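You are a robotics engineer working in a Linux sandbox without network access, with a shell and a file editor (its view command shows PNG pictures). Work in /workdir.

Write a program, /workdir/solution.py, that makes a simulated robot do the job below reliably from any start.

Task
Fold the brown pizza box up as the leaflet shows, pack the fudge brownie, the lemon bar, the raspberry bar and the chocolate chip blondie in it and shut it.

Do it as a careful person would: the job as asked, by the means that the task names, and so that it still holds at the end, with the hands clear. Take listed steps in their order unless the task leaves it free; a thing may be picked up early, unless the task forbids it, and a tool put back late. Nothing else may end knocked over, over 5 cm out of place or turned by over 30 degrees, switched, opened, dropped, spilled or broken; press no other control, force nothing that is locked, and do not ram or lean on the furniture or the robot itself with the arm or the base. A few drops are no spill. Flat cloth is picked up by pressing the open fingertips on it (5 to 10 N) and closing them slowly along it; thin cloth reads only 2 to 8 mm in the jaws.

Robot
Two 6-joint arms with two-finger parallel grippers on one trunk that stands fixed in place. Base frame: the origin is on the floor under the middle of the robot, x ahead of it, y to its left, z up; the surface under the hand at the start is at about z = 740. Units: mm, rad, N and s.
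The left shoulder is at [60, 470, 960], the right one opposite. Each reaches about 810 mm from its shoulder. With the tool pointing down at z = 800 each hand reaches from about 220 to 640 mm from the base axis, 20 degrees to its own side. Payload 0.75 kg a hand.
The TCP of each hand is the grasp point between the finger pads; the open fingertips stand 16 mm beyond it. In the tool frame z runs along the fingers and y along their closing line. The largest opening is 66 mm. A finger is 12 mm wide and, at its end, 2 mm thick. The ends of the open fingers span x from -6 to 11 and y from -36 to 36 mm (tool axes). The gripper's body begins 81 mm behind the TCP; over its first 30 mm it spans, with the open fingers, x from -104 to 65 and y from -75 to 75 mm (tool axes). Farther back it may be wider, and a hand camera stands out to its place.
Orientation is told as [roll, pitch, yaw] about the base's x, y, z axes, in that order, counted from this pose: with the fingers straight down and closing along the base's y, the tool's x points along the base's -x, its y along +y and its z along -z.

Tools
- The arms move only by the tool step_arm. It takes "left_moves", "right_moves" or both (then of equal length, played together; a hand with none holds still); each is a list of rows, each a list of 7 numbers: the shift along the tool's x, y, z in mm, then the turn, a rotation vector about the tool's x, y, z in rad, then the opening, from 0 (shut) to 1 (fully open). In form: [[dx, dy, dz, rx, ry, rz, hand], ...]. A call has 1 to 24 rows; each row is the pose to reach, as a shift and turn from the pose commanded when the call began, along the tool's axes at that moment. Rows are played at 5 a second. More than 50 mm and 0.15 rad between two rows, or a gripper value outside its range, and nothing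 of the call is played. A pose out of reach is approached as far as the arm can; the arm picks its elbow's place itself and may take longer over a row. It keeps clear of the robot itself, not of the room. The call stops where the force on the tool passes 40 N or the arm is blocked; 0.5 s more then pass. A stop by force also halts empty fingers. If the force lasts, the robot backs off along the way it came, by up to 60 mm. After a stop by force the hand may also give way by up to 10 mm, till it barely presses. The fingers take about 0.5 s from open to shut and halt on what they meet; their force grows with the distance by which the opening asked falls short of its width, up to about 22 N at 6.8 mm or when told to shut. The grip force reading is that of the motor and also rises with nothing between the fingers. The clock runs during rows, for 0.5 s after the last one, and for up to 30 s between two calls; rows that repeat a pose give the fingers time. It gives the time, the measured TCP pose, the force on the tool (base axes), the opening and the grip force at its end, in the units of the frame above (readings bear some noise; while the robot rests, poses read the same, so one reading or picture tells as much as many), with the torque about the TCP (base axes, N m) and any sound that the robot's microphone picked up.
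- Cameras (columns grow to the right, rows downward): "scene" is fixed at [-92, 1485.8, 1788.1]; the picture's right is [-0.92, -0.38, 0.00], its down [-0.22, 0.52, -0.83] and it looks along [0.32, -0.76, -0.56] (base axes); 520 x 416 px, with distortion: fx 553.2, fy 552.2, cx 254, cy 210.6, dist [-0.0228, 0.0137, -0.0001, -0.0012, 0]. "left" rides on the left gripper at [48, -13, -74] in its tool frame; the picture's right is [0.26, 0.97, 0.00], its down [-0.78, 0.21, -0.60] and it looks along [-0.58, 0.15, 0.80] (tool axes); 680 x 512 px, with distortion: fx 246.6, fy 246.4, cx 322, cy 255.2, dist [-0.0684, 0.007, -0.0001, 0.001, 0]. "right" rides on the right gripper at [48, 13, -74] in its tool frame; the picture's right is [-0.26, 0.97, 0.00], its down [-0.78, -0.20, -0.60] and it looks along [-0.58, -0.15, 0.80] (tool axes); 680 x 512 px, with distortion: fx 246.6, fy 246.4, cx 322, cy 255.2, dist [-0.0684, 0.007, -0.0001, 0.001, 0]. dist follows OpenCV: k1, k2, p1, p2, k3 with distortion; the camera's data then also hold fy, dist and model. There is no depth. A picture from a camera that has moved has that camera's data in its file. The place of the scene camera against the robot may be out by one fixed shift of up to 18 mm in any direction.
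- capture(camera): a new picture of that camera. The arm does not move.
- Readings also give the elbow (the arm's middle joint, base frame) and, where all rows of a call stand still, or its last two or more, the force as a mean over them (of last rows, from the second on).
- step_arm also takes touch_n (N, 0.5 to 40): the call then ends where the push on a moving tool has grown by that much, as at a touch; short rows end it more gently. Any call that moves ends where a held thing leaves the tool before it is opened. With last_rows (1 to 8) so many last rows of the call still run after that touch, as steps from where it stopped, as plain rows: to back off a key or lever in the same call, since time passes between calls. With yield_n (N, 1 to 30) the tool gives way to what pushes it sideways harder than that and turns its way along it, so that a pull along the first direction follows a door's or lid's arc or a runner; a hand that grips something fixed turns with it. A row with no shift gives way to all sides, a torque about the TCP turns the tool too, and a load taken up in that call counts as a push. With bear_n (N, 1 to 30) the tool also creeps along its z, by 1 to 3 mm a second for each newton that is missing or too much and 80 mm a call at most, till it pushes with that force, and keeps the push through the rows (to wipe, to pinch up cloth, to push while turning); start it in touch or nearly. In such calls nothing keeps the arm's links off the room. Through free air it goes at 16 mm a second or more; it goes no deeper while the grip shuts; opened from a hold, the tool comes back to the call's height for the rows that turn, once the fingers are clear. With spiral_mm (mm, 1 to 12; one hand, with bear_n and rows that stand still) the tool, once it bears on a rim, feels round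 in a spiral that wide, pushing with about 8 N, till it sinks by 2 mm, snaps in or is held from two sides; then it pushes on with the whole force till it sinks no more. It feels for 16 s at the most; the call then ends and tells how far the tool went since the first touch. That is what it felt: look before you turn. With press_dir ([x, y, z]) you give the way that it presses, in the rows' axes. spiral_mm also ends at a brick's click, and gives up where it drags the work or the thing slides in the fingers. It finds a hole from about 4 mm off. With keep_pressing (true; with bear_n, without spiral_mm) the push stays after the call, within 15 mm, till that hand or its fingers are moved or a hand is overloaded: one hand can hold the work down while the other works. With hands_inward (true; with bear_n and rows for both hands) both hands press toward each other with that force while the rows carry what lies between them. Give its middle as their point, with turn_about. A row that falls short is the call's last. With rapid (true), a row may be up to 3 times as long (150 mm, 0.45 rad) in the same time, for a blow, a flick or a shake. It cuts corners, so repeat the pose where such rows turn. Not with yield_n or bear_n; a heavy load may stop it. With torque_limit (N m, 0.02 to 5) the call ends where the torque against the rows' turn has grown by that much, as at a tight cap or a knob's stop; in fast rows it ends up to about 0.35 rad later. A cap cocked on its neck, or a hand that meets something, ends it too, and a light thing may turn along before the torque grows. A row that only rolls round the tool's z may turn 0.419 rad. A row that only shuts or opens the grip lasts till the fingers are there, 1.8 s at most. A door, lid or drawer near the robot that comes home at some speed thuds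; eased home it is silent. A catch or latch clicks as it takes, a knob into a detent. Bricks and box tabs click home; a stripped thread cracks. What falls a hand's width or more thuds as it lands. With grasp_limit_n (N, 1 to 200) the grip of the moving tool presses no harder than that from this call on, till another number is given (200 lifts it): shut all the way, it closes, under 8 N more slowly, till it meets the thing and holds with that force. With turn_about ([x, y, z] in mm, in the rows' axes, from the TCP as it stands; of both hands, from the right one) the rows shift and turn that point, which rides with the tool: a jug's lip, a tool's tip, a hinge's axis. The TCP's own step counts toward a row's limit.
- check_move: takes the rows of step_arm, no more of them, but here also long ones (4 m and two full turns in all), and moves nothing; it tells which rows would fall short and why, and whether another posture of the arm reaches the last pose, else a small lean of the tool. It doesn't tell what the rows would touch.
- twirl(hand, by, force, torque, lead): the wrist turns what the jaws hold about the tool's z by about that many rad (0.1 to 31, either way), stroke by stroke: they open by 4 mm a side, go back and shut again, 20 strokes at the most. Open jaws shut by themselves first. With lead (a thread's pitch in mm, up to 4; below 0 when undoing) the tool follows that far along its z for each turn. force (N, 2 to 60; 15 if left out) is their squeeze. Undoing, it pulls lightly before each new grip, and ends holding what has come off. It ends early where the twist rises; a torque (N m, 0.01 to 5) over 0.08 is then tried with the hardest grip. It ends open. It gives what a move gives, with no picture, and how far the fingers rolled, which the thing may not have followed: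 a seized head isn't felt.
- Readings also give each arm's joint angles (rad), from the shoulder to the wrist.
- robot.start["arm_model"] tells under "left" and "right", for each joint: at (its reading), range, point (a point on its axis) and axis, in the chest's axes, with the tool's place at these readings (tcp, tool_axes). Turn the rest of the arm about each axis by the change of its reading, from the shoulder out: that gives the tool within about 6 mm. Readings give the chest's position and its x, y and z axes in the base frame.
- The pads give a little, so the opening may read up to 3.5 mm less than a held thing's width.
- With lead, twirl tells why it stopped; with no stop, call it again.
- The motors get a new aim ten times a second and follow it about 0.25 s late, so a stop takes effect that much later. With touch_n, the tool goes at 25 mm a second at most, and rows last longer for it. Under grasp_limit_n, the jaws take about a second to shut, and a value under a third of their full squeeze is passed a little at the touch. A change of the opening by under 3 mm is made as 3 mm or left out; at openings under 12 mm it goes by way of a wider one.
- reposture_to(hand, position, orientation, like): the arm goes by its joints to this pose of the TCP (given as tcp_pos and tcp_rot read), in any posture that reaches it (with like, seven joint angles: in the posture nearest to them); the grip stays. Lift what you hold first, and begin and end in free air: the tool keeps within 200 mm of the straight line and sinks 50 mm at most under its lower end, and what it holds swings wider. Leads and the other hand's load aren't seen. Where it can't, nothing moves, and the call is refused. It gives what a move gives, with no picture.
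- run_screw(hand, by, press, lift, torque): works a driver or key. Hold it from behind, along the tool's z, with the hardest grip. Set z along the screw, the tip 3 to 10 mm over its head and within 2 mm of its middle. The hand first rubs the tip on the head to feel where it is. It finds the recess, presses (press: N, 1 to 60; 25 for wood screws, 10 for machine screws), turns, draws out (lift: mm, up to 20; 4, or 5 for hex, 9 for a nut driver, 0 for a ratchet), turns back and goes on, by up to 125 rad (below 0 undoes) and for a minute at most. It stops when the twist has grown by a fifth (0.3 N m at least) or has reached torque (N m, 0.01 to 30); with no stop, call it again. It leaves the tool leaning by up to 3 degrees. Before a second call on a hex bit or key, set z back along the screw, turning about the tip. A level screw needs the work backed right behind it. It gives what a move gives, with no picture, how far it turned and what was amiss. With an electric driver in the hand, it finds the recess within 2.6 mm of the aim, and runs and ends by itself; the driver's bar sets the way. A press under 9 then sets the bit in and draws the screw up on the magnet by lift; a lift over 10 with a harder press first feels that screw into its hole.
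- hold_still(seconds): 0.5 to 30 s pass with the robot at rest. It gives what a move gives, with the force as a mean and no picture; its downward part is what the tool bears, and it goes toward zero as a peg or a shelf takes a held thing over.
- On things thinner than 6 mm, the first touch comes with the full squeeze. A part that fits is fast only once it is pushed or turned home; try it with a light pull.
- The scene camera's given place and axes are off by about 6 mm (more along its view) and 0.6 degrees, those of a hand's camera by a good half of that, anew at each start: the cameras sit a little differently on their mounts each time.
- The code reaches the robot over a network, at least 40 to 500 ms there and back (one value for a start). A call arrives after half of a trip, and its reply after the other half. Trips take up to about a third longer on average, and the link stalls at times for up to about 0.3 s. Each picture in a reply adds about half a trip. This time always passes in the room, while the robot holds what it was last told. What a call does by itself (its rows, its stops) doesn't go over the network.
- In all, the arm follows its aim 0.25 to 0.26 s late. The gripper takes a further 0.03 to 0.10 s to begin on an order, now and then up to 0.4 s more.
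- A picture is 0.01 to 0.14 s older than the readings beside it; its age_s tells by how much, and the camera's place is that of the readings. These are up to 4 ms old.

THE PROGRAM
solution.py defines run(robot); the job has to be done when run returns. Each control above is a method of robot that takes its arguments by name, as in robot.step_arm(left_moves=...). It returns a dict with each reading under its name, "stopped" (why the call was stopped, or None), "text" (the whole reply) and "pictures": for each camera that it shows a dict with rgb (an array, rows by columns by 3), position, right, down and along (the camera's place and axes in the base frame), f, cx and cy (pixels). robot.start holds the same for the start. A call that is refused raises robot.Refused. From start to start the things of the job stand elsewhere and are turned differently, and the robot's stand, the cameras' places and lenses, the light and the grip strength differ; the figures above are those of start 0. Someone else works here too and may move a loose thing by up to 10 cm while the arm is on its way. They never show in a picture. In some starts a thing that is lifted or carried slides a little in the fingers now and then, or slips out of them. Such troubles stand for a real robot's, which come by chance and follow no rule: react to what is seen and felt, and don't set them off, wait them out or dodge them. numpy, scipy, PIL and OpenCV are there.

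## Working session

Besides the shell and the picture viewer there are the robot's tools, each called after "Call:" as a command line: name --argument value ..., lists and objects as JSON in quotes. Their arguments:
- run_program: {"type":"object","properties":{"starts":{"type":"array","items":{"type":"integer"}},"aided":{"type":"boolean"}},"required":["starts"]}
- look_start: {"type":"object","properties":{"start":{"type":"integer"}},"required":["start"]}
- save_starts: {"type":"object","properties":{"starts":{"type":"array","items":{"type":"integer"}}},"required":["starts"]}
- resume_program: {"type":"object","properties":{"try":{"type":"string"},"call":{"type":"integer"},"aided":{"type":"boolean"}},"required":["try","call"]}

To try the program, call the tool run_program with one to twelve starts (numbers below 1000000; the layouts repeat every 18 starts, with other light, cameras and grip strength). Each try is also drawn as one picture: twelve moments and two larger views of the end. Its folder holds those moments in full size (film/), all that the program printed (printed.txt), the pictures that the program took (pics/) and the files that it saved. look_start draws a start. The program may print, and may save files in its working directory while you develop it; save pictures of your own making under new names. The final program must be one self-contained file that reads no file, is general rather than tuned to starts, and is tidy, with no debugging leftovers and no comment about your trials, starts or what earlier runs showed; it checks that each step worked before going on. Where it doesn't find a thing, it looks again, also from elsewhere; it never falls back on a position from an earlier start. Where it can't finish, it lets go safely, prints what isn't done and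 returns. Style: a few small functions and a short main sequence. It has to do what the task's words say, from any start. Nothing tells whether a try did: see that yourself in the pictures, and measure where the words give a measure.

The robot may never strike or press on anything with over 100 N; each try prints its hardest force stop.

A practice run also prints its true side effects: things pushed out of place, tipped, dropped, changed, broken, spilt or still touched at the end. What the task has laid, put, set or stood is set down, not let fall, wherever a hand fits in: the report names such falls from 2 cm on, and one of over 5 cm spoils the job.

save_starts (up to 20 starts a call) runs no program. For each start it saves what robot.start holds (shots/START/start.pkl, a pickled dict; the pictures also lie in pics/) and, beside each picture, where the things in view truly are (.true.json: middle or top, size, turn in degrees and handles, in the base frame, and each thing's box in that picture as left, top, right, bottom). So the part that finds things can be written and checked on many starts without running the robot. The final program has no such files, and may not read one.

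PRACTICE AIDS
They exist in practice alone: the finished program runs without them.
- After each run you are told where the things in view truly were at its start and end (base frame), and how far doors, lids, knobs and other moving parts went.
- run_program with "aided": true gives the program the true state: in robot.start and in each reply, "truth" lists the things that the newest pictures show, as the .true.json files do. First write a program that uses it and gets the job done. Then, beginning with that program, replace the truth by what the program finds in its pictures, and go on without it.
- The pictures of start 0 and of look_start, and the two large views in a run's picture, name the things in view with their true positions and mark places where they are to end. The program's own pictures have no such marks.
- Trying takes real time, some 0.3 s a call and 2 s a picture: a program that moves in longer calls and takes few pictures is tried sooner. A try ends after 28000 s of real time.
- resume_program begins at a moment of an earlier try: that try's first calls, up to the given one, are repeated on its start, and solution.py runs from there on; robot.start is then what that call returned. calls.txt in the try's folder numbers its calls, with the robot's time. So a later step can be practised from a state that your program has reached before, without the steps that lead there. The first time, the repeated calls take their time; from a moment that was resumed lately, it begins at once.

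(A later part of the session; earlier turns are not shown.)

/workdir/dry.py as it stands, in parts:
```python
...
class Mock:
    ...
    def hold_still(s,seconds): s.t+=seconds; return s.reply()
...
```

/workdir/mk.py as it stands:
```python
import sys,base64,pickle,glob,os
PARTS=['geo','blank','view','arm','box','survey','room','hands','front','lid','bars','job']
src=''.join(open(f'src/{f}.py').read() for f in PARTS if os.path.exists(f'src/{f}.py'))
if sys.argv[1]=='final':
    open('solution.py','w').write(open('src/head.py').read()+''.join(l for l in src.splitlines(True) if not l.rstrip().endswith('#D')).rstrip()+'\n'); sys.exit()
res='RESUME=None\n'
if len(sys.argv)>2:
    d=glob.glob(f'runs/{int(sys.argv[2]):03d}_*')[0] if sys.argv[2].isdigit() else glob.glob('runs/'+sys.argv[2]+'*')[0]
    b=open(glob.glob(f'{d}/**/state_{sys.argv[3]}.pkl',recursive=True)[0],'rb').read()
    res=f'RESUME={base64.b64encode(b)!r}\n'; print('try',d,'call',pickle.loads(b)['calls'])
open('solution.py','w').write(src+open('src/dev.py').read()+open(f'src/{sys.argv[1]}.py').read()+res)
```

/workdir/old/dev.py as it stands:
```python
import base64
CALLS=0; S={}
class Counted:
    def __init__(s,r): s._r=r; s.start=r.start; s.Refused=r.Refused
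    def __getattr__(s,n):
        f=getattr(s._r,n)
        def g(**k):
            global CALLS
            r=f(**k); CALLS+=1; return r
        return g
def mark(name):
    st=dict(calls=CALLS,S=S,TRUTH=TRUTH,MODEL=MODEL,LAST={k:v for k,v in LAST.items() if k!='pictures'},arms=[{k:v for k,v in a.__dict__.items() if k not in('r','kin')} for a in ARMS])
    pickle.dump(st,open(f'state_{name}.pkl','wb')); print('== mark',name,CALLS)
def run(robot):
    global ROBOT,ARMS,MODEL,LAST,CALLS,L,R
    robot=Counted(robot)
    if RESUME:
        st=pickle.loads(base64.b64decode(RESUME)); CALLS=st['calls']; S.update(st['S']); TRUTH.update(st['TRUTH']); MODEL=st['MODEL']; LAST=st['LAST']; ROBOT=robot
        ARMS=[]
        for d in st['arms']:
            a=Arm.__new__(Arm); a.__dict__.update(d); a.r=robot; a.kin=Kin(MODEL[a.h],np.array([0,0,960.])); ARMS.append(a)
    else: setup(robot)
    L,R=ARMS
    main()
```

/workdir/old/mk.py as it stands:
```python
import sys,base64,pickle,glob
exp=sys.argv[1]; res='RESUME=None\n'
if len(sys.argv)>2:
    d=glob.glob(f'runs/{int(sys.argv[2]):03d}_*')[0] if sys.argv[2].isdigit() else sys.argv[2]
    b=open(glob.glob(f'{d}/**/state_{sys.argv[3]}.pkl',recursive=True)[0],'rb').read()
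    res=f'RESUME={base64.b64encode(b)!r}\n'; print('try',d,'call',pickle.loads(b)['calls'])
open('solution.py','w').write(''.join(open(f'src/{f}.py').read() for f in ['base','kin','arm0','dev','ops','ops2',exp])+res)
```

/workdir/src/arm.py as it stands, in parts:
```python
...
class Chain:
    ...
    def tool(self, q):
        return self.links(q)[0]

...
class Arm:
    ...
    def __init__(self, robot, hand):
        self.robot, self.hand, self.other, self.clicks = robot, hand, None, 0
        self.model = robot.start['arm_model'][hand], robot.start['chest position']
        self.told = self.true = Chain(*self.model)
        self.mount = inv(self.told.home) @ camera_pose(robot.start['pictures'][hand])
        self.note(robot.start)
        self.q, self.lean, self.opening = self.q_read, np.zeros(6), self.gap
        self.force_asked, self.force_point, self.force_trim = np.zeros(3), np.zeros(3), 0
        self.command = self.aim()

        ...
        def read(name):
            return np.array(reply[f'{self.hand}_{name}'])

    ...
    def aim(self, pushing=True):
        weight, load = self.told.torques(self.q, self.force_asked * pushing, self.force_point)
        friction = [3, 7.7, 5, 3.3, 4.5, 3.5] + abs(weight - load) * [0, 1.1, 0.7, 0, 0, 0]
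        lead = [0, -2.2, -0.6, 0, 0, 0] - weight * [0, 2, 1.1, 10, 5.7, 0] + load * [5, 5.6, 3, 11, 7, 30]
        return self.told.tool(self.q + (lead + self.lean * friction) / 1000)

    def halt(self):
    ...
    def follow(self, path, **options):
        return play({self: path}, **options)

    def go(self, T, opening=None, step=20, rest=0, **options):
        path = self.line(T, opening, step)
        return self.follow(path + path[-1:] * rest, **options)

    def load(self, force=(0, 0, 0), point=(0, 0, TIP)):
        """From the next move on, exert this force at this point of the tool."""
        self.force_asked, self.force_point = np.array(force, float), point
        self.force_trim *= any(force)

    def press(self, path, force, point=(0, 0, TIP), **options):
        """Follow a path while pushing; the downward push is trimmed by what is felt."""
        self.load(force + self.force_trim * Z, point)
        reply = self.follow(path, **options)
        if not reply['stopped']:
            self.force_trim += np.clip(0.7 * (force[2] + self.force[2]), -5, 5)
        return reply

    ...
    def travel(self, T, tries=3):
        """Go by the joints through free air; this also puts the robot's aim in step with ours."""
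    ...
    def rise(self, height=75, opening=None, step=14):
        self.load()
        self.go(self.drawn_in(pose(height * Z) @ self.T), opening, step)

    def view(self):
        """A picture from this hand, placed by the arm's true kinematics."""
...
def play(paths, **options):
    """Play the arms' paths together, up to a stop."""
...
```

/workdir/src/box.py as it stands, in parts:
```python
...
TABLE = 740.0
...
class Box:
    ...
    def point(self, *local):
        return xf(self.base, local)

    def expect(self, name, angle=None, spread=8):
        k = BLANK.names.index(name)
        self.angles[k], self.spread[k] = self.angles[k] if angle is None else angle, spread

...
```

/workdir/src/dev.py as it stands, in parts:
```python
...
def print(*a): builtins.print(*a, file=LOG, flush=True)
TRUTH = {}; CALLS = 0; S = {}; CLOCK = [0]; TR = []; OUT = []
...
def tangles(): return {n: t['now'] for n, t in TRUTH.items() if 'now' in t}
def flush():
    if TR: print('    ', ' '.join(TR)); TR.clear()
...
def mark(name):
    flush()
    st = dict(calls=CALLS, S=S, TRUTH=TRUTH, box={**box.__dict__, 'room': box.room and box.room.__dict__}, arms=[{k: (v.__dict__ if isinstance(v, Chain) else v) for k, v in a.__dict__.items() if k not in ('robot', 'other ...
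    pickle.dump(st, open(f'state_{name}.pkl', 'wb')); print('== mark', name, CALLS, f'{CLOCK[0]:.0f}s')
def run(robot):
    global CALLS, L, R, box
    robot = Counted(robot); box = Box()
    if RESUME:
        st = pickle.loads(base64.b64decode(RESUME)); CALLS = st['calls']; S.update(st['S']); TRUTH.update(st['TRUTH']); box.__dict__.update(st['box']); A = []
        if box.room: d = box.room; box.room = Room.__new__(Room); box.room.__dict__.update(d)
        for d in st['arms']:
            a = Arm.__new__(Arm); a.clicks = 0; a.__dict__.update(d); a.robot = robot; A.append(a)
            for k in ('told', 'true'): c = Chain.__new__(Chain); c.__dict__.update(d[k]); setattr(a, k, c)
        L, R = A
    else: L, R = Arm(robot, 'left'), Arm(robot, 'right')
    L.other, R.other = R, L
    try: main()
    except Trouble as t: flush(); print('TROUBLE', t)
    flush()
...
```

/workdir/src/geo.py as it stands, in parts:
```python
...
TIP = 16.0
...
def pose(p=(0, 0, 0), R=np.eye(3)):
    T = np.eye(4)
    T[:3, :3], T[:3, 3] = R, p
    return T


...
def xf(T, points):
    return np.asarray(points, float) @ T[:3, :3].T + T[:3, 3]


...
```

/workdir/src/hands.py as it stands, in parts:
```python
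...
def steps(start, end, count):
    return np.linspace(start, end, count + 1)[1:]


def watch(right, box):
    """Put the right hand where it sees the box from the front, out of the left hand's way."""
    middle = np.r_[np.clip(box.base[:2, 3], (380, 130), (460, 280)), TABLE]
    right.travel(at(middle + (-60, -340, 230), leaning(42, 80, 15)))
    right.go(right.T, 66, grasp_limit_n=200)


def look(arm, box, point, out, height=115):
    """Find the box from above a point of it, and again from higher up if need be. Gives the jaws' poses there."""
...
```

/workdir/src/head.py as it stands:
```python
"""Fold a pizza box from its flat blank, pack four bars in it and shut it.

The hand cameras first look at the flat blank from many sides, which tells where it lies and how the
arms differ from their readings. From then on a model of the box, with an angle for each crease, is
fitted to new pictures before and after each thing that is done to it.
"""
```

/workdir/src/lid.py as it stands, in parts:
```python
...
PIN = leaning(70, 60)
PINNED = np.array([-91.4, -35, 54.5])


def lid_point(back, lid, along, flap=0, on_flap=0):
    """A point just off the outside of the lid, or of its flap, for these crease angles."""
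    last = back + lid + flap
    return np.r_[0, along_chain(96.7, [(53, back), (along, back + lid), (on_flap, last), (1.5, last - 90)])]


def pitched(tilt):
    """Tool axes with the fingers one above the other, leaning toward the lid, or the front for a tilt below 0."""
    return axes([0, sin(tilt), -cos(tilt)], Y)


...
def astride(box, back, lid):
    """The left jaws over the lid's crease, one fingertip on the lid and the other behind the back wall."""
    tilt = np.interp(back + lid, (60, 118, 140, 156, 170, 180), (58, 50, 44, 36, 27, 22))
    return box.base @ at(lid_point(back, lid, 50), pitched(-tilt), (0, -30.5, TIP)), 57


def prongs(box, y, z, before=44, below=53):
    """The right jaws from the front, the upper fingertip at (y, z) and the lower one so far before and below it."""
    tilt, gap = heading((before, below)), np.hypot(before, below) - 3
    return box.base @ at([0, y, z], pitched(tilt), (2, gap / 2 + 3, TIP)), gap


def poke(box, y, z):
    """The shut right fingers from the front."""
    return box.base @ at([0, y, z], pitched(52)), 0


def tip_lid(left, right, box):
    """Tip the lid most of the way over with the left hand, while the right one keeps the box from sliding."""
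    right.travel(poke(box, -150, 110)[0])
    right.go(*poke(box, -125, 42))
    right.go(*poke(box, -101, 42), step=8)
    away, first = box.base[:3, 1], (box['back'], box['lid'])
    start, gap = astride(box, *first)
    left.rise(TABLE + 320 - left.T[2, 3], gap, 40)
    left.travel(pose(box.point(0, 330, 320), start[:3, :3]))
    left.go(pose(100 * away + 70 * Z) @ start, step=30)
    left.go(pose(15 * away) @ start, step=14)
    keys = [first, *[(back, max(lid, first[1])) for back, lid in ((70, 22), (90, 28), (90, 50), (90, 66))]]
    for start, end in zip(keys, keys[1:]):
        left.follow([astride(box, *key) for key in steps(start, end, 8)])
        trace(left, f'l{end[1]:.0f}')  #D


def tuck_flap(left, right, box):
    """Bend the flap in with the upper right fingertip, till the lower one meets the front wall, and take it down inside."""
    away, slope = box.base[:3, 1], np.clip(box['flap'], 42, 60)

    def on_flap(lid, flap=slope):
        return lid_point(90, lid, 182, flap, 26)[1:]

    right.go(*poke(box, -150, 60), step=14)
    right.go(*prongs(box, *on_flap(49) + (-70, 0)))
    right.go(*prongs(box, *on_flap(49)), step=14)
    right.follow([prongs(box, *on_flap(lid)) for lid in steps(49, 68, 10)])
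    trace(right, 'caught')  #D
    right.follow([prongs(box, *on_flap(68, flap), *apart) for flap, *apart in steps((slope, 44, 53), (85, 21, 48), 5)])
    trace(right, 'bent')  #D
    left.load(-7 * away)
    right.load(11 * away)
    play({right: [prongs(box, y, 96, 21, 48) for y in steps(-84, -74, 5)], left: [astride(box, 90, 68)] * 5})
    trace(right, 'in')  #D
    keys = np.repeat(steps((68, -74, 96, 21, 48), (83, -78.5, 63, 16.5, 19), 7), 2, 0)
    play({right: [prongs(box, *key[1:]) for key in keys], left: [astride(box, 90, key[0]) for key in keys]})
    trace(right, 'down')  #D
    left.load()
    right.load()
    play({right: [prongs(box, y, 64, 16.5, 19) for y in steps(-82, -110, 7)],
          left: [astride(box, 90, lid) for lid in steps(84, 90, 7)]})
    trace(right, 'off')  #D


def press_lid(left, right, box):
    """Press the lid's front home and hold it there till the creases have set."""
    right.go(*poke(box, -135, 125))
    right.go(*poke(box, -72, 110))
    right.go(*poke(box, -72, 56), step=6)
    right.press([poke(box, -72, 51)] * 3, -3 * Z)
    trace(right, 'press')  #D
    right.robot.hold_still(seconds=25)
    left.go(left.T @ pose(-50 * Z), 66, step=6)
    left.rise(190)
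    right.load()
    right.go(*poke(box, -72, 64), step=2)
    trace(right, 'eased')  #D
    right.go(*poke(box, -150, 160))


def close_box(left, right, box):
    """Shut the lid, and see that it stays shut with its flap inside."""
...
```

```bash
cd /workdir; cp src/lid.py old/lid_111.py; cp src/arm.py old/arm_111.py; python - <<'E'
import re
p='src/arm.py'; s=open(p).read()
s=s.replace("""        self.force_asked, self.force_point, self.force_trim = np.zeros(3), np.zeros(3), 0
""","""        self.force_asked, self.force_point, self.force_trim, self.height_trim = np.zeros(3), np.zeros(3), 0, 0
""")
s=s.replace("""        return self.told.tool(self.q + (lead + self.lean * friction) / 1000)
""","""        return pose(self.height_trim * pushing * Z) @ self.told.tool(self.q + (lead + self.lean * friction) / 1000)
""")
s=s.replace("""        self.force_trim *= any(force)

""","""        self.force_trim *= any(force)
        self.height_trim *= any(force)

    def trim_height(self):
        \"\"\"From the next move on, make up for the height by which the hand was off in the last one.\"\"\"
        off = xf(self.T, self.force_point)[2] - xf(self.true.tool(self.q_read), self.force_point)[2]
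        self.height_trim = np.clip(self.height_trim + 0.6 * off, -14, 14)

""")
open(p,'w').write(s)
p='src/dev.py'; s=open(p).read()
s=s.replace("a.clicks = 0; a.__dict__","a.clicks = a.height_trim = 0; a.__dict__")
open(p,'w').write(s)

p='src/lid.py'; s=open(p).read()
a=s.index("def tip_lid"); b=s.index("def press_lid")
new='''def steer(paths):
    """Play the hands' paths pose by pose, and keep them at their true heights under load."""
    for poses in zip(*paths.values()):
        play({arm: [goal] * 2 for arm, goal in zip(paths, poses)})
        for arm in paths:
            arm.trim_height()
        trace(arm, 's')  #D


def tip_lid(left, right, box):
    """Tip the lid most of the way over with the left hand, while the right one keeps the box from sliding."""
    right.travel(poke(box, -150, 110)[0])
    right.go(*poke(box, -125, 42))
    right.go(*poke(box, -101, 42), step=8)
    away, first = box.base[:3, 1], (box['back'], box['lid'])
    start, gap = astride(box, *first)
    left.rise(TABLE + 320 - left.T[2, 3], gap, 40)
    left.travel(pose(box.point(0, 330, 320), start[:3, :3]))
    left.go(pose(100 * away + 70 * Z) @ start, step=30)
    left.go(pose(15 * away) @ start, step=14)
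    keys = [first, *[(back, max(lid, first[1])) for back, lid in ((70, 22), (90, 28), (90, 56))]]
    for start, end in zip(keys, keys[1:]):
        left.follow([astride(box, *key) for key in steps(start, end, 8)])
    left.load(-3 * away - 4 * Z, FRONT_TIP)
    steer({left: [astride(box, 90, lid) for lid in (59, 62, 65, 66, 66)]})
    trace(left, 'tipped')  #D


def tuck_flap(left, right, box):
    """Bend the flap in with the upper right fingertip, till the lower one meets the front wall, and take it down inside."""
    away, slope = box.base[:3, 1], np.clip(box['flap'], 42, 60)

    def on_flap(lid, flap=slope):
        return lid_point(90, lid, 182, flap, 26)[1:]

    def squeeze(force):
        left.load(-force * away - 4 * Z, FRONT_TIP)
        right.load(force * away)

    right.go(*poke(box, -150, 60), step=14)
    right.go(*prongs(box, *on_flap(54) + (-70, 0)))
    right.go(*prongs(box, *on_flap(54)), step=14)
    right.follow([prongs(box, *on_flap(lid)) for lid in steps(54, 67, 7)])
    trace(right, 'caught')  #D
    squeeze(4)
    steer({right: [prongs(box, *on_flap(67, flap), *apart) for flap, *apart in steps((slope, 44, 53), (85, 21, 60), 4)],
           left: [astride(box, 90, 67)] * 4})
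    trace(right, 'bent')  #D
    for y, force in ((-80, 7), (-77, 10), (-76, 13)):
        squeeze(force)
        steer({right: [prongs(box, y, 97, 21, 58)], left: [astride(box, 90, 67)]})
    trace(right, 'in')  #D
    keys = steps((68, -76, 97, 21), (80, -80.5, 62, 16.5), 6)
    steer({right: [prongs(box, y, z, before, z - 40) for _, y, z, before in keys],
           left: [astride(box, 90, lid) for lid, *_ in keys]})
    trace(right, 'down')  #D
    left.load(-4 * Z, FRONT_TIP)
    right.load()
    play({right: [prongs(box, y, 63, 16.5, 22) for y in steps(-82, -110, 7)],
          left: [astride(box, 90, lid) for lid in steps(81, 88, 7)]})
    trace(right, 'off')  #D


'''
s=s[:a]+new+s[b:]
s=s.replace("PINNED = np.array([-91.4, -35, 54.5])\n","PINNED = np.array([-91.4, -35, 54.5])\nFRONT_TIP = (0, -30.5, TIP)\n").replace("pitched(-tilt), (0, -30.5, TIP)), 57","pitched(-tilt), FRONT_TIP), 57")
s=s.replace("    left.go(left.T @ pose(-50 * Z), 66, step=6)\n","    left.load()\n    left.go(left.T @ pose(-50 * Z), 66, step=6)\n")
open(p,'w').write(s)
E
grep -n "def steps" -A6 src/geo.py; grep -n "def xf" -A4 src/geo.py
cat > src/e2.py <<'E'
PATIENCE = 1
trace0 = trace
def trace(arm, tag):
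    if tag in ('caught', 'bent', 'in', 'down', 'off', 'tipped', 's'):
        T = inv(box.base) @ R.true.tool(R.q_read); TL = inv(box.base) @ L.true.tool(L.q_read); a = tangles()
        flush(); print(f'{tag:6}', 'up', xf(T, np.array([2, R.gap / 2 + 3, TIP]))[1:], 'lo', xf(T, np.array([2, -R.gap / 2, TIP]))[1:], 'L', xf(TL, np.array([0, -30.5, TIP]))[1:], 'F', R.force[1:], L.force[1:],
                       f'trim {R.height_trim:.0f} {L.height_trim:.0f} box', xf(inv(S['gauge'] @ box.base), np.array(TRUTH['box']['centre']))[1].round(1), a['back'], a['lid'], a['flap']) if tag == 's' or tag in ('caught', 'off') else print(tag)
    else: trace0(arm, tag)
def main():
    watch(R, box)
    look(L, box, [0, 0, 0], -Y, 240)
    mark('ready')
    tip_lid(L, R, box); tuck_flap(L, R, box); press_lid(L, R, box)
    watch(R, box); L.robot.hold_still(seconds=10)
    for name, angle, spread in (('back', 85, 12), ('lid', 80, 30), ('flap', 80, 15)): box.expect(name, angle, spread)
    look(L, box, [0, 0, 0], -Y, 240)
    L.robot.hold_still(seconds=30); L.view(); print(tangles())
E
python mk.py e2 107_start24 pack_bars; python dry.py 2>&1 | tail -3; tail -30 log.txt
```

```text
68:def xf(T, points):
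69-    return np.asarray(points, float) @ T[:3, :3].T + T[:3, 3]
70-
71-
72-def nearest_rotation(M):
try runs/107_start24 call 1240
mark ready 0
{'left front ear': 89.6, 'left': 88.9, 'front': 89.5, 'top': 83.2, 'inner': 95.9, 'left wing': 85.1, 'lid': 16.7, 'flap': 52.8, 'left back ear': 84.4, 'back': 35.0, 'right wing': 90.2, 'right back ear': 84.2, 'right': 88.8, 'right front ear': 89.6}
```

```bash
cd /workdir; cat dry.py; grep -n "def steps" -A5 src/*.py; python dry.py 2>&1 | tail; cat log.txt | tail -40 | cut -c1-200
```

```text
"""python dry.py : runs the built solution.py (with RESUME) against a kinematic mock; prints reach/wrist margins."""
import sys,numpy as np
G={'__name__':'sol'}; exec(open('solution.py').read(),G); globals().update({k:G[k] for k in ('pose','Rot','DOWN','inv','xf','Z','norm')})
class Mock:
    Refused=type('Refused',(Exception,),{}); start={}; t=0; worst={}
    def reply(s,text=''):
        r=dict(stopped=None,text=text,time_s=s.t)
        for a in (G['L'],G['R']):
            T=a.told.tool(a.q); h=a.hand
            r.update({h+'_tcp_pos':T[:3,3],h+'_tcp_rot':Rot.from_matrix(T[:3,:3]@DOWN).as_euler('xyz'),h+'_joint angles':np.insert(a.q,2,0),h+'_contact_force':-a.force_asked,h+'_moment':np.zeros(3),h+'_finger_gap':a.opening or 41,h+'_grasp_force':2})
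            if s.last.get(h) is None or norm(s.last[h]-a.q)>1e-4:
                s.last[h]=a.q.copy()
                if '-v' in sys.argv: print(f'  {h[0]} tip',xf(inv(G['box'].base)@a.T,(0,0,16)).round(),'wrist',xf(a.T,(0,0,-200)).round(),'q',np.degrees(a.q).round())
        return r
    last={}
    def step_arm(s,**k):
        rows=k.get('left_moves') or k.get('right_moves'); s.t+=len(rows)*0.2+0.7
        assert len(rows)<=24
        return s.reply('click' if 'click' in sys.argv and len(rows)==24 else '')
    def reposture_to(s,**k): s.t+=3; return s.reply()
    def hold_still(s,seconds): s.t+=seconds; return s.reply()
    def capture(s,camera): return {}
G['Arm'].view=lambda s:None
G['Box'].locate=lambda s,*a:True
G['compare']=lambda *a:None
G['trace']=lambda *a:None
G['mark']=lambda n:print('mark',n,Mock.t)
G['run'](Mock())
src/hands.py:28:def steps(start, end, count):
src/hands.py-29-    return np.linspace(start, end, count + 1)[1:]
src/hands.py-30-
src/hands.py-31-
src/hands.py-32-def watch(right, box):
src/hands.py-33-    """Put the right hand where it sees the box from the front, out of the left hand's way."""
mark ready 0
{'left front ear': 89.6, 'left': 88.9, 'front': 89.5, 'top': 83.2, 'inner': 95.9, 'left wing': 85.1, 'lid': 16.7, 'flap': 52.8, 'left back ear': 84.4, 'back': 35.0, 'right wing': 90.2, 'right back ear
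```

Call:
resume_program --try "107_start24" --call 1240 --aided true

```text
start 24: the program ran to its end; ended at 2142 s after 55 calls; force stops 0; side effects: none; picture: runs/112_start24/film.png
truly, at the start (base frame, mm): brown pizza box middle [442.0, 93.0, 741.0], turned -19.0 degrees; fudge brownie middle [680.0, -244.0, 754.0], turned 89.0 degrees; brown pizza box inside top [442.0, 94.0, 743.0], turned -19.0 degrees; lemon bar middle [686.0, -169.0, 754.0], turned 87.0 degrees; raspberry bar middle [570.0, -236.0, 754.0], turned 85.0 degrees; chocolate chip blondie middle [576.0, -161.0, 754.0], turned 83.0 degrees; brown pizza box left front ear middle [290.0, 15.0, 741.0], turned to -0.0 degrees (shut 90.0, open 0.0); brown pizza box left side middle [330.0, 131.0, 741.0], turned to 0.0 degrees (shut 90.0, open 0.0); brown pizza box inner wall middle [383.0, -80.0, 741.0], turned to -0.0 degrees (shut 90.0, open 0.0); brown pizza box wall top middle [392.0, -52.0, 741.0], turned to -0.0 degrees (shut 90.0, open 0.0); brown pizza box front wall middle [402.0, -24.0, 741.0], turned to -0.0 degrees (shut 90.0, open 0.0); brown pizza box left back ear middle [369.0, 247.0, 741.0], turned to 0.0 degrees (shut 90.0, open 0.0); brown pizza box right front ear middle [514.0, -61.0, 741.0], turned to -0.0 degrees (shut 90.0, open 0.0); brown pizza box back wall middle [481.0, 209.0, 741.0], turned to -0.0 degrees (shut 90.0, open 0.0); air vent middle [410.0, -395.0, 751.0], turned -90.0 degrees; brown pizza box right side middle [553.0, 55.0, 741.0], turned to 0.0 degrees (shut 90.0, open 0.0)
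truly, at the end (base frame, mm): brown pizza box inside top [478.0, 169.0, 743.0], turned -1.0 degrees; brown pizza box lid middle [478.0, 173.0, 791.0], turned to 92.4 degrees (shut 90.0, open 0.0); brown pizza box wall top middle [475.0, 74.0, 795.0], turned to 83.1 degrees (shut 90.0, open 0.0); brown pizza box inner wall middle [476.0, 77.0, 769.0], turned to 96.3 degrees (shut 90.0, open 0.0); brown pizza box left lid wing middle [390.0, 172.0, 770.0], turned to 88.1 degrees (shut 90.0, open 0.0); brown pizza box lid flap middle [476.0, 81.0, 766.0], turned to 87.4 degrees (shut 90.0, open 0.0); brown pizza box front wall middle [475.0, 70.0, 768.0], turned to 89.5 degrees (shut 90.0, open 0.0); brown pizza box right lid wing middle [565.0, 168.0, 770.0], turned to 90.2 degrees (shut 90.0, open 0.0); brown pizza box left side middle [386.0, 170.0, 768.0], turned to 89.5 degrees (shut 90.0, open 0.0); brown pizza box right side middle [570.0, 165.0, 768.0], turned to 89.5 degrees (shut 90.0, open 0.0); brown pizza box back wall middle [480.0, 264.0, 768.0], turned to 89.6 degrees (shut 90.0, open 0.0); air vent middle [410.0, -395.0, 751.0], turned -90.0 degrees; bottle collar middle [500.0, -395.0, 752.0], turned -90.0 degrees; box leaflet middle [767.0, 177.0, 873.0], turned -104.0 degrees; small baking sheet middle [628.0, -203.0, 746.0], turned 86.0 degrees; travel cap middle [585.0, -410.0, 761.0], turned -90.0 degrees
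truly, parts that move: brown pizza box left front ear turns from 90 (shut) to 0 (open) degrees: -0 at the start, -0 to 90.5 on the way, 89.6 at the end; brown pizza box left side turns from 90 (shut) to 0 (open) degrees: 0 at the start, 0 to 89.5 on the way, 89.5 at the end; brown pizza box inner wall turns from 90 (shut) to 0 (open) degrees: -0 at the start, -0 to 96.3 on the way, 96.3 at the end; brown pizza box wall top turns from 90 (shut) to 0 (open) degrees: -0 at the start, -0 to 83.2 on the way, 83.1 at the end; brown pizza box front wall turns from 90 (shut) to 0 (open) degrees: -0 at the start, -0 to 90.5 on the way, 89.5 at the end; brown pizza box left back ear turns from 90 (shut) to 0 (open) degrees: 0 at the start, 0 to 90.1 on the way, 89.6 at the end; brown pizza box right front ear turns from 90 (shut) to 0 (open) degrees: -0 at the start, -0 to -0 on the way, -0 at the end; brown pizza box back wall turns from 90 (shut) to 0 (open) degrees: -0 at the start, -0 to 90.5 on the way, 89.6 at the end
```

```bash
cd /workdir; cat runs/112*/log.txt | cut -c1-330
```

```text
1245 2008s  [474 168] -1 sh0.88 err [1.1 1.4] -0.4 to90(83) in90(96)
== mark ready 1245 2008s
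s      up [-98.9  44.3] lo [-100.7   41.9] L [55.4 83.8] F [-2.4  1.3] [2.3 1.2] trim 0 -1 box -1.4 90.5 54.7 52.7
s      up [-98.9  44.1] lo [-100.7   41.7] L [53. 81.] F [-1.7  1.3] [2.4 1.2] trim 0 -3 box -1.4 90.5 59.2 52.7
s      up [-99.  44.] lo [-100.8   41.6] L [51.5 78.2] F [-2.1  0.8] [2.9 0.9] trim 0 -3 box -1.4 90.5 63.2 52.7
s      up [-99.3  43.8] lo [-101.1   41.4] L [51.2 77.9] F [-2.  0.] [2.3 2.1] trim 0 -5 box -1.4 90.5 63.7 52.7
s      up [-99.3  43.7] lo [-101.1   41.3] L [50.6 77.4] F [-1.7  1.2] [1.7 1.7] trim 0 -5 box -1.4 90.5 64.3 52.7
tipped
caught up [-94.1 114.3] lo [-137.9   61. ] L [49.2 77.5] F [0.9 1.6] [-0.4  0.4] trim 0 -5 box -1.4 90.4 67.6 53.1
s      up [-90.6 112.5] lo [-130.1   55.9] L [49. 76.] F [0.4 1.8] [2.  0.9] trim -1 -6 box -1.4 89.5 68.3 63.7
s      up [-88.3 109.5] lo [-120.6   53. ] L [48.9 75.9] F [-1.9  1.6] [1.4 0.4] trim -2 -6 box -1.4 89.5 68.5 72.9
s      up [-86.4 106.5] lo [-113.3   47.4] L [49.  75.9] F [-2.5  2.6] [3.2 1. ] trim -2 -7 box -1.4 89.2 69.1 80.5
s      up [-83.2 106.1] lo [-104.2   44.6] L [49.3 75.7] F [-5.3  2.5] [4.5 2.1] trim -4 -7 box -1.4 88.7 69.4 88.4
bent
s      up [-79.4  96.4] lo [-100.   38.] L [49.8 75.6] F [-8.2  2.9] [ 5.  -0.5] trim -3 -7 box -1.4 88.3 69.5 101.9
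s      up [-76.9  96.4] lo [-98.   37.9] L [49.6 75.7] F [-10.8   2.9] [7.2 0.7] trim -3 -7 box -0.4 90.5 67.0 107.9
s      up [-76.3  96.5] lo [-97.5  38. ] L [49.8 75.6] F [-15.7   2.2] [11.3  2.1] trim -2 -7 box 0.6 90.5 67.2 108.6
in
s      up [-75.9  91.7] lo [-96.3  39.9] L [50.  74.3] F [-11.   -1.6] [12.1  8.2] trim -2 -8 box 1.6 90.5 68.9 108.9
s      up [-76.8  87.5] lo [-96.2  41.6] L [49.5 73.1] F [-10.   -2.8] [12.9  7.3] trim -4 -9 box 1.6 90.5 70.6 109.0
s      up [-77.4  82. ] lo [-95.9  42.1] L [48.9 71.5] F [-11.5  -2.4] [13.1 10.5] trim -5 -11 box 1.6 90.5 72.7 109.7
s      up [-78.2  75.4] lo [-95.8  41.8] L [48.2 69.6] F [-11.9  -2. ] [12.5  6.5] trim -6 -12 box 1.6 90.5 74.8 110.0
s      up [-78.2  68.4] lo [-95.4  40.1] L [47.8 67.9] F [-8.3 -1.4] [13.5 11.4] trim -6 -13 box 2.6 90.5 76.7 109.5
s      up [-79.3  62.7] lo [-95.6  40.5] L [47.2 66.8] F [-12.7  -2. ] [13.9  6. ] trim -7 -14 box 1.6 90.5 78.3 108.1
down
off    up [-110.    61.9] lo [-126.4   40.1] L [46.8 54.4] F [ 3.7 -2.1] [ 7.1 23.8] trim -0 -14 box 1.6 90.5 91.6 88.8
     press<3,3,0,0>[g0 F5 lw88,li92,fl89,lbe90,ba90,rbe90] eased[g0 F-2 ]
1293 2110s  [477 171] -1 sh0.78 err [0.3 2.2] -0.7 to90(83) in90(96) ba91 li90(92) fl58(87) lbe82(90) lw84(88) rbe85(90)
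{'left front ear': 89.6, 'left': 89.5, 'front': 89.5, 'top': 83.1, 'inner': 96.3, 'left wing': 88.1, 'lid': 92.4, 'flap': 87.4, 'left back ear': 89.6, 'back': 89.6, 'right wing': 90.2, 'right back ear': 89.6, 'right': 89.5, 'right front ear': 89.6}
```

```bash
cd /workdir; ls runs/112_start24/film runs/112_start24/pics; sed -i 's/left: \[astride(box, 90, lid) for lid in steps(81, 88, 7)\]/left: [astride(box, 90, lid) for lid in steps(80, 84, 7)]/' src/lid.py; grep -n "steps(80, 84" src/lid.py
cat > src/e2.py <<'E'
PATIENCE = 1
trace0 = trace
def trace(arm, tag):
    if tag != 's': trace0(arm, tag)
def skew(arm, d):
    for c in (arm.true,): c.point = c.point + d; c.home = pose(d) @ c.home
def main():
    watch(R, box)
    look(L, box, [0, 0, 0], -Y, 240)
    mark('ready')
    dl, dr = np.array(DL), np.array(DR)
    skew(L, dl); skew(R, dr)
    tip_lid(L, R, box); tuck_flap(L, R, box); press_lid(L, R, box)
    skew(L, -dl); skew(R, -dr)
    watch(R, box); L.robot.hold_still(seconds=10)
    for name, angle, spread in (('back', 85, 12), ('lid', 80, 30), ('flap', 80, 15)): box.expect(name, angle, spread)
    look(L, box, [0, 0, 0], -Y, 240)
    print(tangles())
    if box['back'] + box['lid'] < 174: close_box(L, R, box); print(tangles())
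DL, DR = (0, 0, -3), (0, 4, 4)
E
python mk.py e2 107_start24 pack_bars; python dry.py 2>&1 | tail -3
```

```text
runs/112_start24/film:
00_2001s.png
01_2001s.png
02_2001s.png
03_2108s.png
04_2108s.png
05_2108s.png
06_2108s.png
07_2108s.png
08_2108s.png
09_2142s.png
10_2142s.png
11_2142s.png

runs/112_start24/pics:
1311_left.json
1311_left.png
1315_left.json
1315_left.png
1316_right.json
1316_right.png
1364_left.json
1364_left.png
1365_right.json
1365_right.png
1367_left.json
1367_left.png
176:          left: [astride(box, 90, lid) for lid in steps(80, 84, 7)]})
try runs/107_start24 call 1240
mark ready 0
mark ready 0
mark ready 0
```

View /workdir/runs/112_start24/film.png

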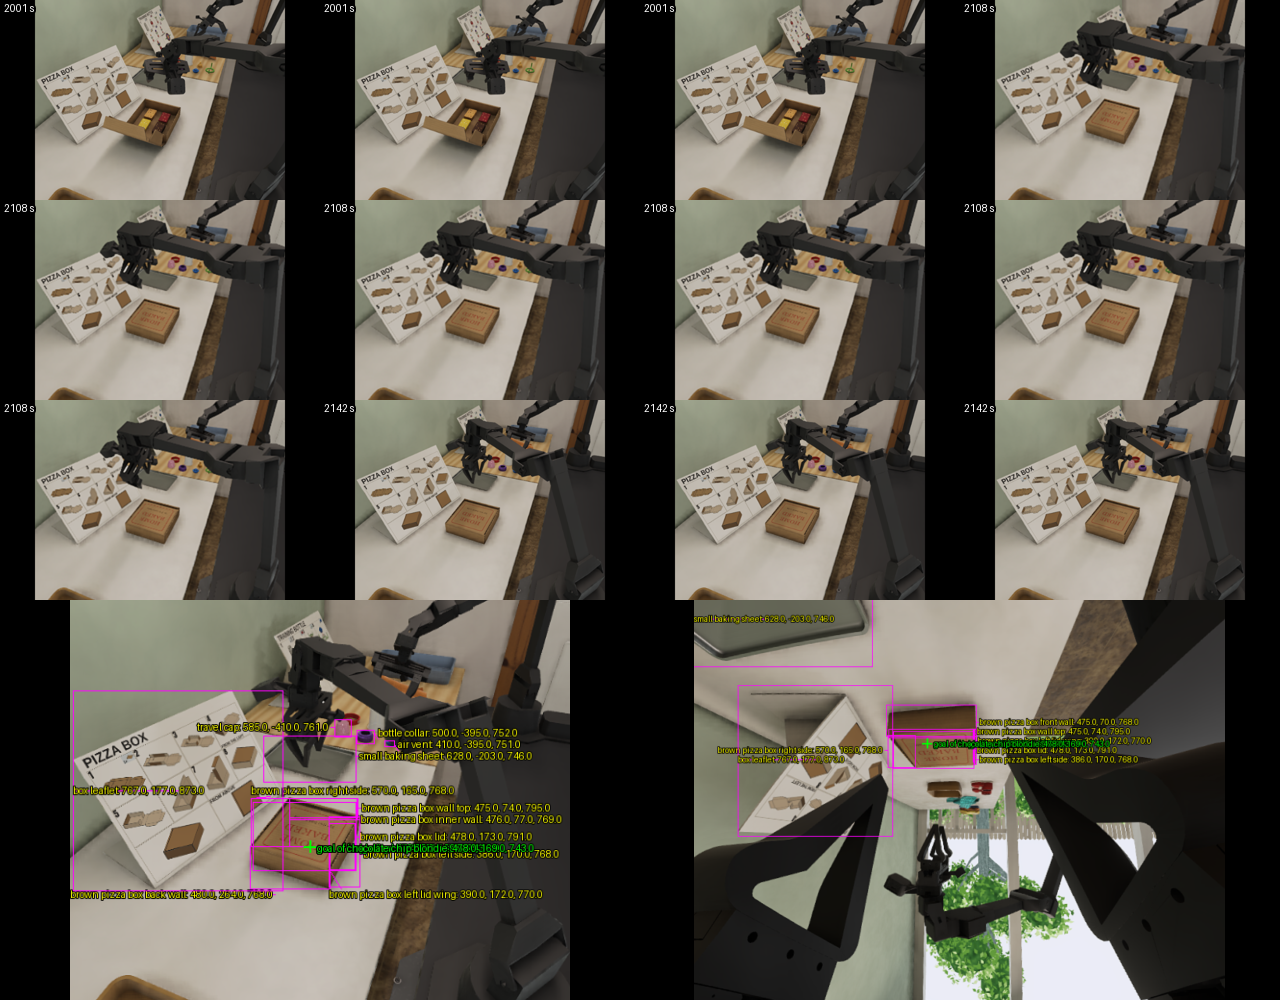

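Call:
resume_program --try "107_start24" --call 1240 --aided true

```text
start 24: the program ran to its end; ended at 2110 s after 53 calls; force stops 0; side effects: none; picture: runs/113_start24/film.png
truly, at the start (base frame, mm): brown pizza box middle [442.0, 93.0, 741.0], turned -19.0 degrees; fudge brownie middle [680.0, -244.0, 754.0], turned 89.0 degrees; brown pizza box inside top [442.0, 94.0, 743.0], turned -19.0 degrees; lemon bar middle [686.0, -169.0, 754.0], turned 87.0 degrees; raspberry bar middle [570.0, -236.0, 754.0], turned 85.0 degrees; chocolate chip blondie middle [576.0, -161.0, 754.0], turned 83.0 degrees; brown pizza box left front ear middle [290.0, 15.0, 741.0], turned to -0.0 degrees (shut 90.0, open 0.0); brown pizza box left side middle [330.0, 131.0, 741.0], turned to 0.0 degrees (shut 90.0, open 0.0); brown pizza box inner wall middle [383.0, -80.0, 741.0], turned to -0.0 degrees (shut 90.0, open 0.0); brown pizza box wall top middle [392.0, -52.0, 741.0], turned to -0.0 degrees (shut 90.0, open 0.0); brown pizza box front wall middle [402.0, -24.0, 741.0], turned to -0.0 degrees (shut 90.0, open 0.0); brown pizza box left back ear middle [369.0, 247.0, 741.0], turned to 0.0 degrees (shut 90.0, open 0.0); brown pizza box right front ear middle [514.0, -61.0, 741.0], turned to -0.0 degrees (shut 90.0, open 0.0); brown pizza box back wall middle [481.0, 209.0, 741.0], turned to -0.0 degrees (shut 90.0, open 0.0); air vent middle [410.0, -395.0, 751.0], turned -90.0 degrees; brown pizza box right side middle [553.0, 55.0, 741.0], turned to 0.0 degrees (shut 90.0, open 0.0)
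truly, at the end (base frame, mm): brown pizza box inside top [476.0, 168.0, 743.0], turned -1.0 degrees; brown pizza box lid middle [476.0, 174.0, 791.0], turned to 94.3 degrees (shut 90.0, open 0.0); brown pizza box wall top middle [474.0, 73.0, 795.0], turned to 83.0 degrees (shut 90.0, open 0.0); brown pizza box inner wall middle [474.0, 77.0, 769.0], turned to 96.2 degrees (shut 90.0, open 0.0); brown pizza box left lid wing middle [389.0, 173.0, 770.0], turned to 88.1 degrees (shut 90.0, open 0.0); brown pizza box lid flap middle [474.0, 81.0, 766.0], turned to 85.5 degrees (shut 90.0, open 0.0); brown pizza box right lid wing middle [563.0, 169.0, 770.0], turned to 90.1 degrees (shut 90.0, open 0.0); brown pizza box front wall middle [474.0, 70.0, 768.0], turned to 89.5 degrees (shut 90.0, open 0.0); brown pizza box left side middle [384.0, 169.0, 768.0], turned to 89.6 degrees (shut 90.0, open 0.0); brown pizza box right side middle [568.0, 164.0, 768.0], turned to 89.6 degrees (shut 90.0, open 0.0); brown pizza box back wall middle [478.0, 264.0, 768.0], turned to 87.7 degrees (shut 90.0, open 0.0); air vent middle [410.0, -395.0, 751.0], turned -90.0 degrees; bottle collar middle [500.0, -395.0, 752.0], turned -90.0 degrees; small baking sheet middle [628.0, -203.0, 746.0], turned 86.0 degrees; box leaflet middle [767.0, 177.0, 873.0], turned -104.0 degrees; travel cap middle [585.0, -410.0, 761.0], turned -90.0 degrees
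truly, parts that move: brown pizza box left front ear turns from 90 (shut) to 0 (open) degrees: -0 at the start, -0 to 90.4 on the way, 89.6 at the end; brown pizza box left side turns from 90 (shut) to 0 (open) degrees: 0 at the start, 0 to 89.6 on the way, 89.6 at the end; brown pizza box inner wall turns from 90 (shut) to 0 (open) degrees: -0 at the start, -0 to 96.2 on the way, 96.2 at the end; brown pizza box wall top turns from 90 (shut) to 0 (open) degrees: -0 at the start, -0 to 83.2 on the way, 83 at the end; brown pizza box front wall turns from 90 (shut) to 0 (open) degrees: -0 at the start, -0 to 90.5 on the way, 89.5 at the end; brown pizza box left back ear turns from 90 (shut) to 0 (open) degrees: 0 at the start, 0 to 90.1 on the way, 89.5 at the end; brown pizza box right front ear turns from 90 (shut) to 0 (open) degrees: -0 at the start, -0 to -0 on the way, -0 at the end; brown pizza box back wall turns from 90 (shut) to 0 (open) degrees: -0 at the start, -0 to 90.5 on the way, 87.7 at the end
```

```bash
cd /workdir; cat runs/113*/log.txt | cut -c1-600; sed -i 's/^DL, DR = .*/DL, DR = (0, 4, 3), (0, -4, -4)/' src/e2.py; python mk.py e2 107_start24 pack_bars
```

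```text
1245 2008s  [474 168] -1 sh0.88 err [1.1 1.4] -0.4 to90(83) in90(96)
== mark ready 1245 2008s
     tipped<1,-4,0,0>[g57 F3 li59,lbe90,ba90,rbe90] caught[g66 F2 li69] bent[g62 F3 li72,fl81,ba87] in[g60 F3 li64,fl107,ba90] down[g24 F-3 li78] off[g24 F-2 li94,fl86,ba88] press[g0 F8 ] eased[g0 F-2 ]
1293 2109s  [475 170] -1 sh0.80 err [0.7 1.7] -0.5 to90(83) in90(96) ba90 li92 fl55(86) lbe82(90) lw84(88) rbe85(90)
{'left front ear': 89.6, 'left': 89.6, 'front': 89.5, 'top': 83.0, 'inner': 96.2, 'left wing': 88.1, 'lid': 94.3, 'flap': 85.5, 'left back ear': 89.5, 'back': 87.7, 'right wing': 90.1, 'right back ear': 89.5, 'right': 89.6, 'right front ear': 89.6}
try runs/107_start24 call 1240
```

Call:
resume_program --try "107_start24" --call 1240 --aided true

```text
start 24: the program ran to its end; ended at 2123 s after 59 calls; force stops 0; side effects: none; picture: runs/114_start24/film.png
truly, at the start (base frame, mm): brown pizza box middle [442.0, 93.0, 741.0], turned -19.0 degrees; fudge brownie middle [680.0, -244.0, 754.0], turned 89.0 degrees; brown pizza box inside top [442.0, 94.0, 743.0], turned -19.0 degrees; lemon bar middle [686.0, -169.0, 754.0], turned 87.0 degrees; raspberry bar middle [570.0, -236.0, 754.0], turned 85.0 degrees; chocolate chip blondie middle [576.0, -161.0, 754.0], turned 83.0 degrees; brown pizza box left front ear middle [290.0, 15.0, 741.0], turned to -0.0 degrees (shut 90.0, open 0.0); brown pizza box left side middle [330.0, 131.0, 741.0], turned to 0.0 degrees (shut 90.0, open 0.0); brown pizza box inner wall middle [383.0, -80.0, 741.0], turned to -0.0 degrees (shut 90.0, open 0.0); brown pizza box wall top middle [392.0, -52.0, 741.0], turned to -0.0 degrees (shut 90.0, open 0.0); brown pizza box front wall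 middle [402.0, -24.0, 741.0], turned to -0.0 degrees (shut 90.0, open 0.0); brown pizza box left back ear middle [369.0, 247.0, 741.0], turned to 0.0 degrees (shut 90.0, open 0.0); brown pizza box right front ear middle [514.0, -61.0, 741.0], turned to -0.0 degrees (shut 90.0, open 0.0); brown pizza box back wall middle [481.0, 209.0, 741.0], turned to -0.0 degrees (shut 90.0, open 0.0); air vent middle [410.0, -395.0, 751.0], turned -90.0 degrees; brown pizza box right side middle [553.0, 55.0, 741.0], turned to 0.0 degrees (shut 90.0, open 0.0)
truly, at the end (base frame, mm): brown pizza box middle [388.0, -16.0, 741.0], turned 96.0 degrees; fudge brownie middle [356.0, -88.0, 753.0], turned 96.0 degrees; brown pizza box inside top [386.0, -16.0, 743.0], turned 96.0 degrees; lemon bar middle [343.0, -47.0, 753.0], turned 96.0 degrees; raspberry bar middle [437.0, -81.0, 753.0], turned 96.0 degrees; chocolate chip blondie middle [421.0, -40.0, 753.0], turned 96.0 degrees; brown pizza box left lid wing middle [322.0, -112.0, 866.0], turned to 84.8 degrees (shut 90.0, open 0.0); brown pizza box lid flap middle [329.0, -22.0, 976.0], turned to -5.9 degrees (shut 90.0, open 0.0); brown pizza box lid middle [292.0, -26.0, 870.0], turned to 57.8 degrees (shut 90.0, open 0.0); brown pizza box left side middle [397.0, -107.0, 768.0], turned to 89.3 degrees (shut 90.0, open 0.0); brown pizza box left back ear middle [300.0, -88.0, 768.0], turned to 86.9 degrees (shut 90.0, open 0.0); brown pizza box wall top middle [481.0, -6.0, 795.0], turned to 83.0 degrees (shut 90.0, open 0.0); brown pizza box right lid wing middle [304.0, 64.0, 866.0], turned to 88.1 degrees (shut 90.0, open 0.0); brown pizza box inner wall middle [477.0, -7.0, 769.0], turned to 96.1 degrees (shut 90.0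, open 0.0); brown pizza box front wall middle [484.0, -6.0, 768.0], turned to 89.5 degrees (shut 90.0, open 0.0); brown pizza box back wall middle [276.0, -27.0, 763.0], turned to 52.8 degrees (shut 90.0, open 0.0)
truly, parts that move: brown pizza box left front ear turns from 90 (shut) to 0 (open) degrees: -0 at the start, -0 to 90.3 on the way, 89.6 at the end; brown pizza box left side turns from 90 (shut) to 0 (open) degrees: 0 at the start, 0 to 89.4 on the way, 89.3 at the end; brown pizza box inner wall turns from 90 (shut) to 0 (open) degrees: -0 at the start, -0 to 96.1 on the way, 96.1 at the end; brown pizza box wall top turns from 90 (shut) to 0 (open) degrees: -0 at the start, -0 to 83.2 on the way, 83 at the end; brown pizza box front wall turns from 90 (shut) to 0 (open) degrees: -0 at the start, -0 to 90.5 on the way, 89.5 at the end; brown pizza box left back ear turns from 90 (shut) to 0 (open) degrees: 0 at the start, 0 to 90.1 on the way, 86.9 at the end; brown pizza box right front ear turns from 90 (shut) to 0 (open) degrees: -0 at the start, -0 to -0 on the way, -0 at the end; brown pizza box back wall turns from 90 (shut) to 0 (open) degrees: -0 at the start, -0 to 90.5 on the way, 52.8 at the end
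```

```bash
cd /workdir; cat runs/114*/log.txt | cut -c1-600
```

```text
1245 2008s  [474 168] -1 sh0.87 err [1.  1.4] -0.4 to90(83) in90(96)
== mark ready 1245 2008s
     tipped[g57 F1 li68,lbe90,ba90,rbe90] caught<-1,-5,0,0>[g66 F2 lw87] bent<3,1,0,0>[g62 F4 li75,fl75,ba86] in<4,3,2,1>[g59 F6 li80,fl55] down<1,4,0,1>[g39 F6 li89,fl36]
   ! 1278 ['stopped in row 4 (right hand): the held thing left the tool; ']
     off<-4,-2,-2,-2>[g25 F-0 fl16] press<13,19,2,0>[g2 F19 li93,fl-40] eased<-22,15,1,0>[g2 F-1 fl-38]
1293 2111s LOST [474 168] -1 sh0.01>0.48>0.48 err [ 87.  182.4] -97.4 to90(83) in90(96) ba85(72) li80(58) fl80(-6) lbe82(87)
1296 2116s LOST [474 168] -1 sh0.01>0.27>0.27 err [ 87.  182.4] -97.4 to90(83) in90(96) ba85(53) li80(58) fl80(-6) lbe82(87)
1299 2122s LOST [474 168] -1 sh0.01>0.17>0.17 err [ 87.  182.4] -97.4 to90(83) in90(96) ba85(53) li80(58) fl80(-6) lbe82(87)
TROUBLE the box is not where it can be seen
```

```bash
cd /workdir; python - <<'E'
p='src/lid.py'; s=open(p).read()
s=s.replace("for lid in (59, 62, 65, 66, 66)]","for lid in (58, 60, 61, 61)]")
s=s.replace("lid_point(90, lid, 182, flap, 26)","lid_point(90, lid, 182, flap, 30)")
s=s.replace("""steps(54, 67, 7)""","steps(52, 67, 8)").replace("on_flap(54)","on_flap(52)")
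s=s.replace("left: [astride(box, 90, 67)] * 4})","left: [astride(box, 90, lid) for lid in steps(60, 66, 4)]})")
s=s.replace("(85, 21, 60), 4)","(85, 21, 58), 4)")
s=s.replace("steer({right: [prongs(box, y, 97, 21, 58)], left: [astride(box, 90, 67)]})","steer({right: [prongs(box, y, 95, 21, 56)], left: [astride(box, 90, 67)]})")
s=s.replace("keys = steps((68, -76, 97, 21), (80, -80.5, 62, 16.5), 6)","keys = steps((68, -76, 95, 21), (81, -80.5, 60, 16.5), 6)")
s=s.replace("""for lid in steps(80, 84, 7)]})
    trace(right, 'off')  #D
""","""for lid in steps(81, 84, 7)]})
    trace(right, 'off')  #D
    right.go(*prongs(box, -165, 70, 30, 30), step=14)
""")
open(p,'w').write(s)
E
python mk.py e2 107_start24 pack_bars; python dry.py 2>&1 | tail -3
```

```text
try runs/107_start24 call 1240
mark ready 0
mark ready 0
mark ready 0
```

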